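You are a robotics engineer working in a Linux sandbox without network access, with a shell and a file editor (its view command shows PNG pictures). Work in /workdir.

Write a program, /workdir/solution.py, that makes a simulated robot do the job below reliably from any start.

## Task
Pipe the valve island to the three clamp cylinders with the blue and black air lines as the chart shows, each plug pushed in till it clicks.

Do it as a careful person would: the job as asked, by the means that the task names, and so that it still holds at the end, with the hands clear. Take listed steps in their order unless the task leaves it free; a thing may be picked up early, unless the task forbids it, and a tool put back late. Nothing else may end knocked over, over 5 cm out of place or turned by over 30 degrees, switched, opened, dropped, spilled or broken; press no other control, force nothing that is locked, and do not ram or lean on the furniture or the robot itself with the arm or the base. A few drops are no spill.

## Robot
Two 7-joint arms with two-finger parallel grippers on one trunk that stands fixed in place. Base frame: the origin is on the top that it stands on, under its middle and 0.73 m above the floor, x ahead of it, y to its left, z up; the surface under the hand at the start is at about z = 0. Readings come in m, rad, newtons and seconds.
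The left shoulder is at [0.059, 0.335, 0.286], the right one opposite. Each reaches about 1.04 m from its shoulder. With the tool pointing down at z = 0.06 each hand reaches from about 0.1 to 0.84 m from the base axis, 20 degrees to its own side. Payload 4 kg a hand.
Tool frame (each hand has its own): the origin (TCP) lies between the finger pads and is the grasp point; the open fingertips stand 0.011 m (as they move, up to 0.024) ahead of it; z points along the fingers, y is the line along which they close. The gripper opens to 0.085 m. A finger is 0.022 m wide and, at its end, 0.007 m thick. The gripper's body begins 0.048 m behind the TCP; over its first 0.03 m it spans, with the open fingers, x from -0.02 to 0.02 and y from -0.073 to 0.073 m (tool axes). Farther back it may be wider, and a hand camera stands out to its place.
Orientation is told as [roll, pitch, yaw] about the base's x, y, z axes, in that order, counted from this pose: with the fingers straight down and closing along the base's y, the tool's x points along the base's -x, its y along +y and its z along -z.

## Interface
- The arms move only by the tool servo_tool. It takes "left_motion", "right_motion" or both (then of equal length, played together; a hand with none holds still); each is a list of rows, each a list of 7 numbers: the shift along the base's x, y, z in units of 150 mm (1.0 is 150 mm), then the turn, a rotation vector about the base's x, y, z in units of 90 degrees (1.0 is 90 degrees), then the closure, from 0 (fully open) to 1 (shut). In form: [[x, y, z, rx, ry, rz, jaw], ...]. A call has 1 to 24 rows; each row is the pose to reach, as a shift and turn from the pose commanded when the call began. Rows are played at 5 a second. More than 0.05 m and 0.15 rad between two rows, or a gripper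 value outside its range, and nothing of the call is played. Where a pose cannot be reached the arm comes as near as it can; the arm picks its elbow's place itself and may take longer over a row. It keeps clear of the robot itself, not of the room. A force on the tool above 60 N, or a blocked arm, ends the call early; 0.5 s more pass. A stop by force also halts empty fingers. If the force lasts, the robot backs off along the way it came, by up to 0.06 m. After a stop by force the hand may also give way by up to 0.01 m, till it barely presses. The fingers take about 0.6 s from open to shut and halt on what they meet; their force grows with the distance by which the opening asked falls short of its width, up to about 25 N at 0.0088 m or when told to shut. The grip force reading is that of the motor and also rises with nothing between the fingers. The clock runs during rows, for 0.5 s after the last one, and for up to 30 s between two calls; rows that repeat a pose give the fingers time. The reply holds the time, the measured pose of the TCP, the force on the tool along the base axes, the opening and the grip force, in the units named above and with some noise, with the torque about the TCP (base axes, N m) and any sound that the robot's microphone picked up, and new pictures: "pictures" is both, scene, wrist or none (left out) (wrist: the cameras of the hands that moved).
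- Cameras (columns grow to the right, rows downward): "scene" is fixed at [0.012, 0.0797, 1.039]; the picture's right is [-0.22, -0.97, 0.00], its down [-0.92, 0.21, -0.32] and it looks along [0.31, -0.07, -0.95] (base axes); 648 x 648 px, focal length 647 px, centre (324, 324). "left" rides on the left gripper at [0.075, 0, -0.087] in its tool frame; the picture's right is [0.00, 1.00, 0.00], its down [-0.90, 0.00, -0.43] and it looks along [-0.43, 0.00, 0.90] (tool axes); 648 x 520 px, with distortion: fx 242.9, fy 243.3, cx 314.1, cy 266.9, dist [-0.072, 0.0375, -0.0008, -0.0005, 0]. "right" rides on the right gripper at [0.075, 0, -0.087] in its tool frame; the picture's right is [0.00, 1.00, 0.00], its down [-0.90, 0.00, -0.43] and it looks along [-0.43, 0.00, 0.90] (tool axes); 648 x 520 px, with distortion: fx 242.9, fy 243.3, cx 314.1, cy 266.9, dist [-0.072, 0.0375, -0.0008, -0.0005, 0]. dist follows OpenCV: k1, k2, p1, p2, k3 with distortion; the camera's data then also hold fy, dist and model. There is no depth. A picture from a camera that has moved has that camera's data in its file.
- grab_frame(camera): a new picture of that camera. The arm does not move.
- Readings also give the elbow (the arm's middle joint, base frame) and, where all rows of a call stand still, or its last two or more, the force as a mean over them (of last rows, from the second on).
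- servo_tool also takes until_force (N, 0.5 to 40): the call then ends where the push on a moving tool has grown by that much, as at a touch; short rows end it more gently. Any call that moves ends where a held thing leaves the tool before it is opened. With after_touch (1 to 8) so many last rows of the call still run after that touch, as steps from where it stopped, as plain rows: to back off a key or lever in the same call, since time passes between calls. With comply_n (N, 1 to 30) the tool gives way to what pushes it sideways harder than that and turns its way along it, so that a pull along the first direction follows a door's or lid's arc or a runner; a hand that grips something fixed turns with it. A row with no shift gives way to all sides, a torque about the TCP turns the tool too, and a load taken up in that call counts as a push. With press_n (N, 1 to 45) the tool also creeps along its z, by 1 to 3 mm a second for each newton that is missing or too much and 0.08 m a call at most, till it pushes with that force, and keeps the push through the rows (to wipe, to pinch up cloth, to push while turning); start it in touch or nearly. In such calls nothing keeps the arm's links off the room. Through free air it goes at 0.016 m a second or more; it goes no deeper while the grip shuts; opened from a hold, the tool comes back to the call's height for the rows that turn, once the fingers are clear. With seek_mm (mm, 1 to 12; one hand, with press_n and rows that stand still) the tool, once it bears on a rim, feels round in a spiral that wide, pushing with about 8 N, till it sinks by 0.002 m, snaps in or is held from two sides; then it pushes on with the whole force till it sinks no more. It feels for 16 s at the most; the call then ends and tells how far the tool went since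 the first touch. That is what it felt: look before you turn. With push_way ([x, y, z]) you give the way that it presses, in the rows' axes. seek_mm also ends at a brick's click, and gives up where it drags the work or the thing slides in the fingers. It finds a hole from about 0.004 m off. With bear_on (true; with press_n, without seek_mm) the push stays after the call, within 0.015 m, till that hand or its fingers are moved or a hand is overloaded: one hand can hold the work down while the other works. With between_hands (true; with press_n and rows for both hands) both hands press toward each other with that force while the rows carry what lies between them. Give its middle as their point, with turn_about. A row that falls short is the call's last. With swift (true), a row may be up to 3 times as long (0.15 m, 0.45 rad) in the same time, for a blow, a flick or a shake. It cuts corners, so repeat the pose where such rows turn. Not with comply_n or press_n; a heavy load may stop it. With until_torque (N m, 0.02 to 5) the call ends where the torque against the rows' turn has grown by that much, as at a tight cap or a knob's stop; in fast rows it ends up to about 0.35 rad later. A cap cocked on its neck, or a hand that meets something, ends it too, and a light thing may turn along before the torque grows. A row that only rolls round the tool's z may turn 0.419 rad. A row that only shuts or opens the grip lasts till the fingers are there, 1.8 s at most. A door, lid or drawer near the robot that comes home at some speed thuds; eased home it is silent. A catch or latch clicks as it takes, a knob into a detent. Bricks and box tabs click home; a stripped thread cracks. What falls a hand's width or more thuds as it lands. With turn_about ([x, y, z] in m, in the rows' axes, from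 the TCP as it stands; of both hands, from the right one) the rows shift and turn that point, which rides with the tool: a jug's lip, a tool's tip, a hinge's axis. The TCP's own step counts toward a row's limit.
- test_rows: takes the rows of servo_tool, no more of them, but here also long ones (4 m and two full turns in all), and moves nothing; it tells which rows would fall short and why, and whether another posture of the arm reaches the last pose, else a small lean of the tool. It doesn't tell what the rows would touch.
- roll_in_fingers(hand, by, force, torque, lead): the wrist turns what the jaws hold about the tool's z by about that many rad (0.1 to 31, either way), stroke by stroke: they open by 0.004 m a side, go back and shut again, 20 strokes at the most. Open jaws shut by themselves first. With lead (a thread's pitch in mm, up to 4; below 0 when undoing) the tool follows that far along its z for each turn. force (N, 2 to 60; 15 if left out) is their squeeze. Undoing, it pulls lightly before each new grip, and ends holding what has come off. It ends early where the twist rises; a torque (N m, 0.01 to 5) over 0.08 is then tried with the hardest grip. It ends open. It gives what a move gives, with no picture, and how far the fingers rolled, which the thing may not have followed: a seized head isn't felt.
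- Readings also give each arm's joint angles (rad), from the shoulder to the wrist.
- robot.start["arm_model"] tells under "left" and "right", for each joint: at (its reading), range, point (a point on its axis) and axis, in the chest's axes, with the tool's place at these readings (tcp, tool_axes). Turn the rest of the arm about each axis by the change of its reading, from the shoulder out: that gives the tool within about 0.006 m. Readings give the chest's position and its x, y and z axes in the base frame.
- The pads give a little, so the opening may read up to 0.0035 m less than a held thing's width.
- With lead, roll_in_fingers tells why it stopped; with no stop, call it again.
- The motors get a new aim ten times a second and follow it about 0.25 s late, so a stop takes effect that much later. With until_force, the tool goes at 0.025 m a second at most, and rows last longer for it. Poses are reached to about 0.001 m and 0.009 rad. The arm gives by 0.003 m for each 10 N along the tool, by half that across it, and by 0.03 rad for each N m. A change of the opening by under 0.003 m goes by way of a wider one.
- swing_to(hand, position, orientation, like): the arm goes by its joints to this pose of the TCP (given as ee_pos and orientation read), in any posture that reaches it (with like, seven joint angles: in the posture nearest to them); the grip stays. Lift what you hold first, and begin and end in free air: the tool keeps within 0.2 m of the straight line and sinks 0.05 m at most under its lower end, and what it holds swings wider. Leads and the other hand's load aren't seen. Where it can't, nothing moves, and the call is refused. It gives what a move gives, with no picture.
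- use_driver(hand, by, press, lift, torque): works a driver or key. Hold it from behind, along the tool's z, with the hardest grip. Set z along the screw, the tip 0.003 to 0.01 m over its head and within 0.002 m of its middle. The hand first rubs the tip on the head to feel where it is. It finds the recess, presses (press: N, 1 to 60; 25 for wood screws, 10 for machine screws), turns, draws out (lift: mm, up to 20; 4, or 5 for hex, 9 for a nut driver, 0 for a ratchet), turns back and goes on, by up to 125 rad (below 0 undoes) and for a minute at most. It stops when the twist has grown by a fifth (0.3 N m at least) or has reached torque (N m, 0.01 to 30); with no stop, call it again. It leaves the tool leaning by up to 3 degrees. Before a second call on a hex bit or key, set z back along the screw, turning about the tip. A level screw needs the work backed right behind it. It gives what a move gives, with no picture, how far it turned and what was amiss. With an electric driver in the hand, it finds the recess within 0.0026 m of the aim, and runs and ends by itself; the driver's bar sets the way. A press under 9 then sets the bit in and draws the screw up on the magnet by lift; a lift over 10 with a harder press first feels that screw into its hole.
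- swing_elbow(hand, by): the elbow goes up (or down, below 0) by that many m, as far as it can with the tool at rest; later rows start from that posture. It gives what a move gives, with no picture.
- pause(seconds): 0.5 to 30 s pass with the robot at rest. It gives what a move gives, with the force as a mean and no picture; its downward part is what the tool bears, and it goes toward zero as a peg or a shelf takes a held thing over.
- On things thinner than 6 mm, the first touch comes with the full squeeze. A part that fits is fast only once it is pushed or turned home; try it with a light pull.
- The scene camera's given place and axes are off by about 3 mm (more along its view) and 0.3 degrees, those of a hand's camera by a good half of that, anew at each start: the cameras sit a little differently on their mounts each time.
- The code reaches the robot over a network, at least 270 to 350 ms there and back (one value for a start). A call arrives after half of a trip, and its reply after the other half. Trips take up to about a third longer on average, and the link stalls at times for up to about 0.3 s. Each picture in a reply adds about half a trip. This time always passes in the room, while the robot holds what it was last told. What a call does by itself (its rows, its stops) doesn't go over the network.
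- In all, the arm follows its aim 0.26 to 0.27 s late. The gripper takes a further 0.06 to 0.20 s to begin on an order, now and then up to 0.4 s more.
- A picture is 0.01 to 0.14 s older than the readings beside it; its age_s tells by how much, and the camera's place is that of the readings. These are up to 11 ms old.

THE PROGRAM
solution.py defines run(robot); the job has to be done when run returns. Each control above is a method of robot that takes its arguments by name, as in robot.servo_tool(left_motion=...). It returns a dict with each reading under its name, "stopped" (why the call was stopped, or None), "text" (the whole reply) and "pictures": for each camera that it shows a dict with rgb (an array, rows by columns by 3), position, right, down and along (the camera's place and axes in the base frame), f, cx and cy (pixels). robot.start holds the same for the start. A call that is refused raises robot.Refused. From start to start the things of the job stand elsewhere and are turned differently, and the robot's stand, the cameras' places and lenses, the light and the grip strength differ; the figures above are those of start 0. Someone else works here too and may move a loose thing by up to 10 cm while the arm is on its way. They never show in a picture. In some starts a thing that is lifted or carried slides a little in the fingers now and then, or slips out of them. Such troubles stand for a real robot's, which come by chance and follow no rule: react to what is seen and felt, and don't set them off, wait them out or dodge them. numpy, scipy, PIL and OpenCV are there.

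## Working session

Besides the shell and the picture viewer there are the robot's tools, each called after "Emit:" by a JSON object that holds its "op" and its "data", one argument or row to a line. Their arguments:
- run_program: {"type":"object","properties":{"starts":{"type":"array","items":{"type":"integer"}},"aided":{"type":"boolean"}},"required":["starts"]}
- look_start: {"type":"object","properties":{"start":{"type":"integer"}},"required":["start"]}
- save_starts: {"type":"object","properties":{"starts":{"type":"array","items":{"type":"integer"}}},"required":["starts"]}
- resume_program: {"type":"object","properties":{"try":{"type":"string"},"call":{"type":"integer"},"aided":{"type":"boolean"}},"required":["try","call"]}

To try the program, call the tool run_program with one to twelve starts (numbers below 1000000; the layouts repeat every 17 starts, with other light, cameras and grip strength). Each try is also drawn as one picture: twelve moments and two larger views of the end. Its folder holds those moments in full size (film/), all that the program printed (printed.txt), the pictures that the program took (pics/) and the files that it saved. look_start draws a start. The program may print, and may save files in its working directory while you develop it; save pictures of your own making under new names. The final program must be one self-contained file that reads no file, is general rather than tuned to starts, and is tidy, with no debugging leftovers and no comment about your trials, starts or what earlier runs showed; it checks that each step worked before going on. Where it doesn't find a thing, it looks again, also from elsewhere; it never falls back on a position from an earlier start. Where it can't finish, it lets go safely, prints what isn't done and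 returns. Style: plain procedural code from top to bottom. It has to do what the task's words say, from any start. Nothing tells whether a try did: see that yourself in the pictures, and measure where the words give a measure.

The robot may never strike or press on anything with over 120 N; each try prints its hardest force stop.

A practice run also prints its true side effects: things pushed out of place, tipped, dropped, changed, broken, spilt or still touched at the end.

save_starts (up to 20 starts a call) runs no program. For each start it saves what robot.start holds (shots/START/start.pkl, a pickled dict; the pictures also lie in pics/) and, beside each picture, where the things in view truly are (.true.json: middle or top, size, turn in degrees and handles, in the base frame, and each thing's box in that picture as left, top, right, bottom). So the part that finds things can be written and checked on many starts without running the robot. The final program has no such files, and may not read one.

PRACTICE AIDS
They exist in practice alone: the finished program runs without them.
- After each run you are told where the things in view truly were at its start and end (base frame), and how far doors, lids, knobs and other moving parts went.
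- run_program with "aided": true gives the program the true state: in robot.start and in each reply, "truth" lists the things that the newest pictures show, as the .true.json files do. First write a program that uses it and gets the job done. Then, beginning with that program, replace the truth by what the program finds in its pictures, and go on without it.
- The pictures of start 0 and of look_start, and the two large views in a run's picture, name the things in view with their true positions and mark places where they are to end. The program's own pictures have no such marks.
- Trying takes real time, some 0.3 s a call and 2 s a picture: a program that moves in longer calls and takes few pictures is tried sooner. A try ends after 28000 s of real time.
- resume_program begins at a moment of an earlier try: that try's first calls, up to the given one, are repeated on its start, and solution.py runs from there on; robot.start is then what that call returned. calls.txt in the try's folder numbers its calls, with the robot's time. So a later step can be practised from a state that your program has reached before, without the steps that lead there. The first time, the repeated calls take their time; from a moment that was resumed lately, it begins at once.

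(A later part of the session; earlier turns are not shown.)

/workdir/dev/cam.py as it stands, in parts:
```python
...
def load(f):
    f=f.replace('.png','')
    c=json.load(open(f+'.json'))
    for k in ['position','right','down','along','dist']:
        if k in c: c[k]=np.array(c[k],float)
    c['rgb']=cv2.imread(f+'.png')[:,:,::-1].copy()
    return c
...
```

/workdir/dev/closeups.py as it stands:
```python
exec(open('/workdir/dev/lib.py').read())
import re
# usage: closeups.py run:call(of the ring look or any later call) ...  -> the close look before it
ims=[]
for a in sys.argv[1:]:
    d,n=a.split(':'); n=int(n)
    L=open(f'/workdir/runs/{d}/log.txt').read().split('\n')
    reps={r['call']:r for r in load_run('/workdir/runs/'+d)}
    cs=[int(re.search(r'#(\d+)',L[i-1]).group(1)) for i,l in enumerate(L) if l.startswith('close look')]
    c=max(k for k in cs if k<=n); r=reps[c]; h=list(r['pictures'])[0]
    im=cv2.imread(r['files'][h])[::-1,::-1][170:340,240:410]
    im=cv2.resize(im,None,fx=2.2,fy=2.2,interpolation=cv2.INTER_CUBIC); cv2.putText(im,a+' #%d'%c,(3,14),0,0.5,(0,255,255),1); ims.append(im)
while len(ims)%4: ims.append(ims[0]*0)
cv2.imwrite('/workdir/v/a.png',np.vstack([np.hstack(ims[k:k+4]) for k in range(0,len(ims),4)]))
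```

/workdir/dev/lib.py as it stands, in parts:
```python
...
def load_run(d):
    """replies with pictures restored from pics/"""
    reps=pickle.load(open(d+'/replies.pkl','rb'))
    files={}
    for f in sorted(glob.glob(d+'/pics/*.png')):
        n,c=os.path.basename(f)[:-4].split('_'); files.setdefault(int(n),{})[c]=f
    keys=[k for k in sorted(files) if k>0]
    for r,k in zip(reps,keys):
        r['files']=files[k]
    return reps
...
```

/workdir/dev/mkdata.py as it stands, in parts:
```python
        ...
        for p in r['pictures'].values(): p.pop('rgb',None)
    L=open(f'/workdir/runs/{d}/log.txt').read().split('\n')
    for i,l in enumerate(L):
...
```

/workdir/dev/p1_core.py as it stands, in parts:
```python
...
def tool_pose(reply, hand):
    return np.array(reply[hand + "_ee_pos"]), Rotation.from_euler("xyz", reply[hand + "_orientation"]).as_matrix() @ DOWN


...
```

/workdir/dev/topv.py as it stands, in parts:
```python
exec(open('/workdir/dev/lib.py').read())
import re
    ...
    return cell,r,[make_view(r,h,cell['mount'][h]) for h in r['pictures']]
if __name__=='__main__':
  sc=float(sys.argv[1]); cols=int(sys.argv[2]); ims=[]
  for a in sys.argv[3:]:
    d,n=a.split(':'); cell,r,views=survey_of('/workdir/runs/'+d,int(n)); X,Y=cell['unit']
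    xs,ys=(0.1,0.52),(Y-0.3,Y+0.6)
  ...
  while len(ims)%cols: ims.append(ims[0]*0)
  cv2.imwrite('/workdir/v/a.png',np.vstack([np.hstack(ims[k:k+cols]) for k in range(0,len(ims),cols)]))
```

```bash
cd /workdir && for st in 13 28 35; do awk "/=== step $st /,/=== step $((st+1)) /" runs/019_start1/log.txt | grep -v "^second\|^survey" | cut -c1-200 | sed 's/; the commanded pose now lies on th//' | tail -n +4; done;  awk "/=== step 24 /,/=== step 25 /" runs/019_start16/log.txt | cut -c1-200 | sed 's/; the commanded pose now lies on th//' | tail -n +4
```

```text
  #168 384s (5.3) swing   r p[0.4255, -0.0682, 0.1116] o[0, 0, 0] F[-0.1, 0.3, 0.1] g0.0159 e-0.23  {'stops so far': '3, the hardest at 85 N'}
  #169 385s (2.2) servo   r p[0.4378, -0.0671, 0.063] o[0, 0, 0] F[-0.5, 0.4, 0.3] g0.0159 e-0.22  {'stops so far': '3, the hardest at 85 N'}
  #170 386s (2.0) servo pic24  r p[0.4377, -0.0672, 0.0634] o[0, 0, 0] F[0.5, -0.4, 0.2] g0.0159 e-0.22  {'stops so far': '3, the hardest at 85 N'}
ring [2.8598, 1.9933] 0.5227
  #171 387s (1.4) servo   r p[0.4374, -0.0667, 0.061] o[0, 0, 0] F[0.3, -0.1, -0.2] g0.0159 e-0.21  {'stops so far': '3, the hardest at 85 N'}
  #172 388s (1.3) servo   r p[0.439, -0.067, 0.0621] o[0, 0, 0] F[-0.4, -0.4, 1.3] g0.0159 e-0.22  {'stops so far': '3, the hardest at 85 N'}
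  #173 393s (6.4) servo  {'until_force': 5} r p[0.4527, -0.0665, 0.062] o[0, 0, 0] F[-2.9, -1.0, 4.3] g0.0159 e-0.22  {'stops so far': '3, the hardest at 85 N'}
entry [-5.893, -0.0205, 0.2029] [-2.9, -1.0, 4.3]
  #174 395s (5.2) servo  {'until_force': 18} r p[0.4579, -0.0665, 0.0634] o[0, 0, 1] F[-1.3, 1.9, 3.1] g0.0159 e-0.22 STOP row 10 (right hand): FORCE; the commanded pose now lies on t {'stops so far':
depth [-0.693, -0.0205, 1.6029] False
  #175 397s (1.7) servo   r p[0.4582, -0.0678, 0.061] o[0, 0, 0] F[-0.3, 0.0, 0.0] g0.0245 e-0.22  {'stops so far': '3, the hardest at 85 N'}
  #176 398s (0.5) servo   r p[0.4534, -0.067, 0.0614] o[0, 0, 0] F[0.4, -0.3, 0.2] g0.0245 e-0.22  {'stops so far': '3, the hardest at 85 N'}
  #177 399s (0.8) servo   r p[0.4533, -0.067, 0.0615] o[0, 0, 0] F[0.1, 0.0, -0.4] g0.0002 e-0.22  {'stops so far': '3, the hardest at 85 N'}
home depth [-5.293, -0.5205, -0.2971] False
  #178 400s (0.8) servo   r p[0.4385, -0.0663, 0.0629] o[0, 0, 0] F[0.1, -0.5, 0.2] g0.0002 e-0.22  {'stops so far': '3, the hardest at 85 N'}
  #179 402s (0.9) servo   r p[0.4252, -0.0662, 0.1104] o[0, 0, 0] F[0.3, 0.6, -0.9] g0.0002 e-0.24  {'stops so far': '3, the hardest at 85 N'}
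slipped A OUT
  #180 403s (0.8) servo   r p[0.4252, -0.066, 0.1102] o[0, 0, 0] F[0.5, 0.3, 1.9] g0.0256 e-0.23  {'stops so far': '3, the hardest at 85 N'}
  #181 404s (0.9) servo   r p[0.425, -0.068, 0.1927] o[0, 0, 0] F[-0.9, 0.0, -0.5] g0.0256 e-0.26  {'stops so far': '3, the hardest at 85 N'}
=== step 14 plugged 3 held []
  #319 757s (4.3) servo   r p[0.4376, -0.1027, 0.059] o[0, 0, 0] F[-0.1, 0.5, -0.3] g0.0140 e-0.21  {'stops so far': '3, the hardest at 85 N'}
  #320 758s (2.9) servo pic47  r p[0.4376, -0.1028, 0.0594] o[0, 0, 0] F[-0.8, -0.1, 0.1] g0.0140 e-0.21  {'stops so far': '3, the hardest at 85 N'}
ring [2.3949, 0.1186] 0.4709
  #321 759s (1.4) servo   r p[0.4388, -0.104, 0.0604] o[0, 0, 0] F[-0.7, 0.0, -0.3] g0.0140 e-0.21  {'stops so far': '3, the hardest at 85 N'}
  #322 763s (8.5) servo  {'until_force': 5} r p[0.4526, -0.1032, 0.0615] o[0, 0, 0] F[-4.8, 1.2, -0.3] g0.0140 e-0.21  {'stops so far': '3, the hardest at 85 N'}
entry [-6.4418, 0.2119, 0.6009] [-4.8, 1.2, -0.3]
  #323 767s (13.7) servo  {'until_force': 18} r p[0.4622, -0.101, 0.0617] o[0, 1, 0] F[-4.7, 1.8, 0.3] g0.0135 e-0.21 STOP row 13 (right hand): FORCE; the commanded pose now lies on t {'stops so far':
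depth [3.1582, 2.4119, 0.8009] False
  #324 769s (10.4) servo   r p[0.4619, -0.1009, 0.0615] o[0, 1, 0] F[0.4, -0.4, 0.4] g0.0243 e-0.21  {'stops so far': '3, the hardest at 85 N'}
  #325 770s (3.2) servo   r p[0.4546, -0.1054, 0.0621] o[0, -1, 0] F[0.4, 0.7, -0.5] g0.0243 e-0.21  {'stops so far': '3, the hardest at 85 N'}
  #326 772s (3.3) servo   r p[0.4545, -0.1055, 0.0621] o[0, -1, 0] F[-1.1, -1.7, 0.1] g0.0160 e-0.21  {'stops so far': '3, the hardest at 85 N'}
  #327 775s (12.6) servo  {'until_force': 18} r p[0.4603, -0.1045, 0.0611] o[0, 0, 0] F[-5.1, 0.3, 1.6] g0.0160 e-0.21 STOP row 12 (right hand): FORCE; the commanded pose now lies on t {'stops so far'
home depth [1.2582, -1.0881, 0.2009] False
  #328 777s (7.0) servo   r p[0.4596, -0.1042, 0.0609] o[0, 0, 0] F[0.0, -0.1, 0.2] g0.0242 e-0.21  {'stops so far': '3, the hardest at 85 N'}
  #329 778s (1.1) servo   r p[0.456, -0.1052, 0.0621] o[0, -1, 0] F[0.1, -0.5, 0.4] g0.0244 e-0.21  {'stops so far': '3, the hardest at 85 N'}
  #330 779s (1.0) servo   r p[0.4562, -0.1052, 0.0621] o[0, -1, 0] F[0.3, 0.6, 0.5] g0.0000 e-0.21  {'stops so far': '3, the hardest at 85 N'}
home depth [-2.8418, -1.7881, 1.2009] False
  #331 781s (1.2) servo   r p[0.4371, -0.1025, 0.0606] o[0, -1, 0] F[-0.1, -1.4, -0.1] g0.0000 e-0.21  {'stops so far': '3, the hardest at 85 N'}
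  #332 782s (1.2) servo   r p[0.4267, -0.1026, 0.1091] o[0, -1, 0] F[0.1, 0.4, -1.0] g0.0000 e-0.23  {'stops so far': '3, the hardest at 85 N'}
slipped A IN
  #333 783s (0.8) servo   r p[0.4268, -0.1023, 0.1093] o[0, -1, 0] F[-0.3, 0.1, -0.5] g0.0257 e-0.23  {'stops so far': '3, the hardest at 85 N'}
  #334 785s (0.9) servo   r p[0.4262, -0.1044, 0.1907] o[0, -1, 0] F[0.5, -0.1, -0.5] g0.0257 e-0.25  {'stops so far': '3, the hardest at 85 N'}
=== step 29 plugged 7 held []
  #406 990s (5.5) servo   r p[0.4372, -0.1053, 0.0634] o[0, 0, 0] F[0.7, -0.3, 0.6] g0.0163 e-0.23  {'stops so far': '3, the hardest at 85 N'}
  #407 992s (5.5) servo pic57  r p[0.437, -0.1051, 0.0637] o[0, 0, 0] F[-0.3, 0.1, 0.1] g0.0163 e-0.23  {'stops so far': '3, the hardest at 85 N'}
ring [2.1961, 1.155] 0.5944
  #408 993s (2.9) servo   r p[0.4369, -0.1038, 0.0665] o[0, 0, 0] F[0.3, -0.6, 0.1] g0.0163 e-0.23  {'stops so far': '3, the hardest at 85 N'}
  #409 994s (2.5) servo   r p[0.4372, -0.1036, 0.0649] o[0, 0, 0] F[0.1, 0.1, -1.0] g0.0163 e-0.23  {'stops so far': '3, the hardest at 85 N'}
  #410 998s (11.0) servo  {'until_force': 5} r p[0.4495, -0.1031, 0.0649] o[0, 0, 0] F[-3.5, 0.3, -0.4] g0.0163 e-0.23  {'stops so far': '3, the hardest at 85 N'}
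entry [-8.2113, 0.471, -0.2906] [-3.5, 0.3, -0.4]
  #411 1001s (14.3) servo  {'until_force': 18} r p[0.4532, -0.1013, 0.0626] o[0, 2, 0] F[-8.5, -0.8, 2.9] g0.0163 e-0.23 STOP row 12 (right hand): FORCE; the commanded pose now lies on t {'stops so fa
depth [-4.5113, 2.271, -2.5906] False
  #412 1004s (9.5) servo   r p[0.4525, -0.1009, 0.0617] o[0, 2, 0] F[-0.3, 0.0, -0.5] g0.0245 e-0.23  {'stops so far': '3, the hardest at 85 N'}
  #413 1005s (0.8) servo   r p[0.457, -0.1045, 0.0659] o[0, -1, 0] F[-0.3, 0.8, 0.3] g0.0245 e-0.23  {'stops so far': '3, the hardest at 85 N'}
  #414 1006s (0.8) servo   r p[0.457, -0.1041, 0.0664] o[0, -1, 0] F[0.4, -1.0, 0.1] g0.0000 e-0.23  {'stops so far': '3, the hardest at 85 N'}
home depth [-0.7113, -0.529, 1.2094] False
  #415 1008s (1.2) servo   r p[0.4381, -0.1023, 0.0634] o[0, -1, 0] F[0.5, 0.5, 0.9] g0.0000 e-0.23  {'stops so far': '3, the hardest at 85 N'}
  #416 1009s (1.0) servo   r p[0.4242, -0.1029, 0.1175] o[0, -1, 0] F[0.6, 0.0, -0.4] g0.0000 e-0.25  {'stops so far': '3, the hardest at 85 N'}
slipped A IN
  #417 1010s (0.9) servo   r p[0.4244, -0.1036, 0.1169] o[0, -1, 0] F[-0.2, 0.6, -0.6] g0.0259 e-0.25  {'stops so far': '3, the hardest at 85 N'}
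  #418 1012s (1.0) servo   r p[0.4207, -0.1032, 0.1966] o[0, -1, 0] F[-0.3, 0.5, 0.6] g0.0259 e-0.27  {'stops so far': '3, the hardest at 85 N'}
=== step 36 plugged 7 held []
  #246 584s (2.0) servo   r p[0.4372, -0.103, 0.0594] o[0, 0, 0] F[0.4, 0.3, -0.3] g0.0160 e-0.21  
  #247 585s (1.7) servo pic42  r p[0.4371, -0.1028, 0.0594] o[0, 0, 0] F[0.5, 0.6, 0.4] g0.0160 e-0.20  
ring [1.1723, -0.2907] 0.6177
  #248 587s (1.2) servo   r p[0.4381, -0.1034, 0.0607] o[0, 0, 0] F[0.4, 0.1, 0.1] g0.0160 e-0.21  
  #249 590s (5.5) servo  {'until_force': 5} r p[0.4492, -0.1037, 0.0612] o[0, 0, 0] F[0.5, -0.2, -0.4] g0.0160 e-0.20 STOP row 15 (right hand): FORCE; the commanded pose now lies on t 
entry [-9.6497, -0.1796, 1.0872] [0.5, -0.2, -0.4]
  #250 608s (19.3) servo  {'press_n': 16, 'seek_mm': 5, 'push_way': [1, 0, 0]} r p[0.4584, -0.1026, 0.0597] o[-3, 3, 0] F[-8.0, -3.9, -8.7] g0.0160 e-0.20  {'the right tool went since the first touch'
seek depth [-0.4497, 0.9204, -0.4128] False
  #251 610s (1.4) servo   r p[0.4584, -0.1026, 0.0595] o[-3, 3, 0] F[0.6, 0.1, 0.7] g0.0233 e-0.20  
  #252 611s (1.0) servo   r p[0.4589, -0.0994, 0.0678] o[0, -1, 0] F[-0.6, 0.8, 0.0] g0.0233 e-0.21  
  #253 613s (1.3) servo   r p[0.459, -0.1031, 0.0695] o[0, -1, 0] F[-3.0, -6.4, 5.7] g0.0092 e-0.21  
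home depth [0.1503, 0.4204, 9.3872] False
  #254 614s (2.7) servo   r p[0.4386, -0.0997, 0.0646] o[0, -2, 0] F[-2.5, 0.6, 2.8] g0.0000 e-0.21 STOP row 3 (right hand): the held thing left the tool; the comman 
  #255 616s (1.3) servo   r p[0.4272, -0.1051, 0.1097] o[0, -2, 0] F[-0.5, 0.2, 0.1] g0.0000 e-0.23  
slipped A IN
  #256 617s (0.6) servo   r p[0.427, -0.1047, 0.1092] o[0, -2, 0] F[-0.2, 0.0, -0.3] g0.0260 e-0.23  
  #257 618s (0.6) servo   r p[0.4264, -0.1043, 0.1892] o[0, -2, 0] F[0.2, -0.7, 0.0] g0.0260 e-0.26  
=== step 25 plugged 7 held []
```

```bash
cd /workdir && grep -n -m1 -B7 -A7 "stops so far" runs/019_start1/log.txt | cut -c1-230 | sed 's/; the commanded pose now lies on th//'; cat > dev/rings.py <<'EOF'
exec(open('/workdir/dev/lib.py').read())
import re
def ring_looks(d):
    L=open(f'/workdir/runs/{d}/log.txt').read().split('\n')
    reps={r['call']:r for r in load_run('/workdir/runs/'+d)}
    step=0
    for i,l in enumerate(L):
        if l.startswith('=== step'): step=int(l.split()[2])+1
        if l.startswith('seat '): socket=l[5:l.index(' tilt')]
        if l.startswith('ring'):
            n=int(re.search(r'#(\d+)',L[i-1]).group(1)); r=reps[n]; h=list(r['pictures'])[0]
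            cell=pickle.load(open(f'/workdir/runs/{d}/cell%02d.pkl'%step,'rb'))
            res=[]
            for m in L[i:i+30]:
                if m.startswith('==='): break
                if 'depth' in m or m.startswith('entry'): res.append(m[0]+'%.0f'%float(m.split('[')[1].split(',')[0])+(m.split()[-1][0] if 'depth' in m else ''))
            yield dict(run=d,call=n,r=r,hand=h,cell=cell,socket=socket,grip=cell['held'][socket],res=res)
def true_held(k):
    tcp,turn=tool_pose(k['r'],k['hand']); want=tcp+turn@k['grip']['hold']+(0.0065,0,0)
    ps=[t for t in k['r'].get('truth') or [] if 'plug' in t['name']]
    t=min(ps,key=lambda t:np.linalg.norm(t['centre']-want)) if ps else None
    return (t,(t['centre']-want)*1000) if t and np.linalg.norm(t['centre']-want)<0.02 else (None,None)
if __name__=='__main__':
  ims=[]; first=True
  for d in sys.argv[1:]:
    for k in ring_looks(d):
        t,e=true_held(k)
        if t and first: print(t); first=False
        im=cv2.imread(k['r']['files'][k['hand']])[::-1,::-1][130:250,290:370]
        im=cv2.resize(im,None,fx=2.2,fy=2.2,interpolation=cv2.INTER_CUBIC)
        for j,s in enumerate(['#%d %s'%(k['call'],' '.join(k['res'])), '' if t is None else '%s y%d'%(np.round(e).astype(int),t['yaw']+90), '' if t is None else str(np.round(np.array(t['size'])*1000).astype(int))]):
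            cv2.putText(im,s,(2,(12,242,257)[j]),0,0.4,(0,255,255),1)
        ims.append(im)
  while len(ims)%9: ims.append(ims[0]*0)
  cv2.imwrite('/workdir/v/a.png',np.vstack([np.hstack(ims[k:k+9]) for k in range(0,len(ims),9)]))
EOF
python3 dev/rings.py 019_start1
```

```text
120-  #70 168s (2.2) servo pic16  r p[0.3623, -0.1131, 0.0801] o[0, 0, -38] F[0.2, -0.5, 0.4] g0.0241 e-0.22  
121-close look [([2.5, -1.2], -3, 0.93, 0.09)]
122-  #71 170s (1.6) servo   r p[0.3634, -0.116, 0.0387] o[0, 0, -41] F[0.0, 0.5, 0.0] g0.0241 e-0.20  
123-  #72 172s (3.5) servo  {'until_force': 9} r p[0.3653, -0.1127, 0.0274] o[0, 0, -41] F[-1.1, -2.4, 5.0] g0.0243 e-0.19  
124-  #73 173s (3.4) servo   r p[0.3645, -0.1128, 0.0276] o[0, 0, -41] F[-2.3, -2.4, 6.4] g0.0161 e-0.19  
125-grip 0 0 hold [-3.8379, -0.0, 20.6162] off [0.3299, 0.9838, 2.1842] 0.0161
126-  #74 174s (5.2) servo   r p[0.367, -0.113, 0.0972] o[0, 0, -41] F[-0.2, -0.1, -0.8] g0.0161 e-0.23  
127:  #75 177s (6.7) swing   r p[0.4034, -0.1544, 0.1938] o[8, 0, -52] F[3.8, 16.0, -19.5] g0.0161 e-0.29 STOP stopped (right hand): the force on the tool passed its limit {'stops so far': '1, the hardest at 82 N'}
128-  #76 178s (4.1) swing   r p[0.3986, -0.1532, 0.1989] o[10, 2, -52] F[6.7, 19.4, -21.5] g0.0161 e-0.30 STOP stopped (right hand): the force on the tool passed its limit {'stops so far': '2, the hardest at 85 N'}
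129-  #77 180s (5.0) swing   r p[0.3911, -0.1557, 0.2093] o[9, 3, -53] F[0.8, 5.8, -2.5] g0.0161 e-0.30 STOP stopped (right hand): the force on the tool passed its limit {'heard': 'pop', 'stops so far': '3, the hardest at 85 N'}
130-  #78 182s (6.1) swing   r p[0.3612, -0.2175, 0.2825] o[0, 0, -59] F[-0.8, -0.4, 0.0] g0.0161 e-0.32  {'stops so far': '3, the hardest at 85 N'}
131-  #79 184s (3.8) swing   r p[0.323, -0.2825, 0.3249] o[0, 0, -67] F[-0.8, -0.4, -0.2] g0.0154 e-0.35  {'stops so far': '3, the hardest at 85 N'}
132-  #80 188s (10.3) servo  {'until_force': 3} r p[0.3454, -0.3365, 0.3281] o[0, 0, -67] F[-1.2, 2.6, 0.0] g0.0154 e-0.34 STOP row 17 (right hand): FORCE; the commanded pose now lies on t {'stops so far': '3, the hardest at 85 N'
133-taut 0.5151 True
134-  #81 189s (3.9) servo   r p[0.3222, -0.2829, 0.3256] o[0, 0, -67] F[-0.2, -0.4, -0.8] g0.0154 e-0.35  {'stops so far': '3, the hardest at 85 N'}
{'name': 'blue air plug', 'centre': [0.447, 0.057, 0.039], 'size': [0.016, 0.014, 0.038], 'yaw': -88.0, 'tilt': 87, 'foot_top_z': [0.028, 0.05]}
```

View /workdir/v/a.png

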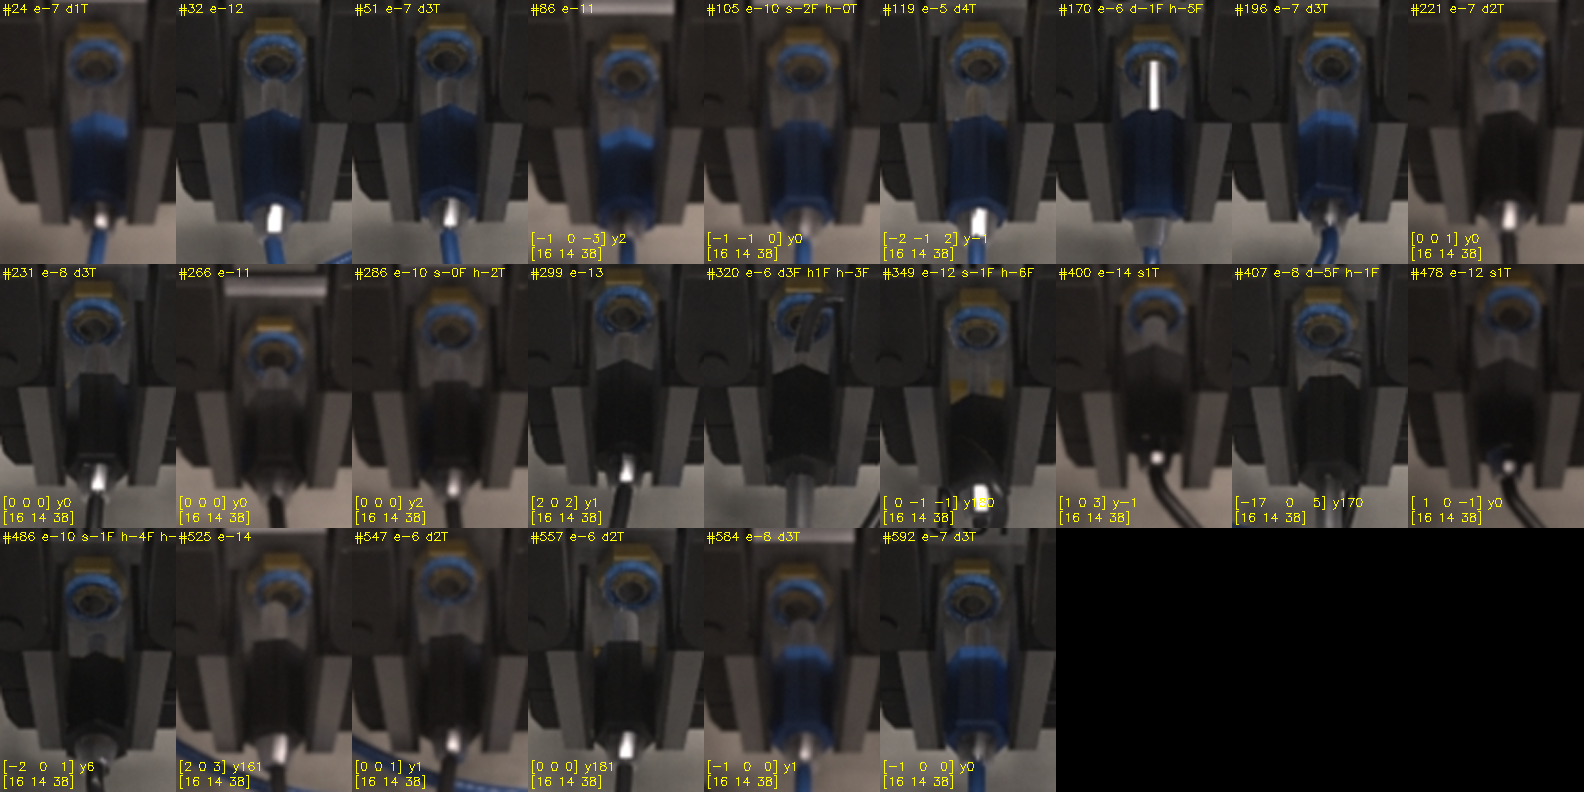

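```bash
cd /workdir && python3 dev/closeups.py 019_start1:318 019_start1:345 019_start1:395 019_start1:165 019_start1:72 019_start16:244 019_start1:475 019_start1:520; cp v/a.png v/b.png; python3 dev/topv.py 0.85 2 019_start1:28 019_start1:34 019_start16:24 019_start16:26; python3 -c "
import cv2,numpy as np
a,b=cv2.imread('/workdir/v/a.png'),cv2.imread('/workdir/v/b.png'); w=min(a.shape[1],b.shape[1]); cv2.imwrite('/workdir/v/a.png',np.vstack([b[:,:w],a[:,:w]]))"; awk "/=== step 27 /,/=== step 28 /" runs/019_start1/log.txt | grep -v "^  #" | cut -c1-250
```

```text
=== step 27 plugged 7 held []
second end 1 A IN True near [0.32, -0.222] [(0.02, [0.315, -0.226], 0.88, -94), (0.7, [0.315, -0.226], 0.88, -12), (0.83, [0.324, -0.271], 0.81, -14)]
survey call 310
hover right [0.3151, -0.2257] 111 tilt 0 lean 0
close look [([-1.1, 5.1], -19, 0.9, 0.0), ([-1.1, 5.1], 161, 0.9, 0.0), ([2.4, -13.5], -2, 0.58, 0.0)]
grip 0 0 hold [-2.7713, 0.0, 18.8991] off [2.2972, 0.8549, 0.4842] 0.0154
=== step 28 plugged 7 held ['A IN']
```

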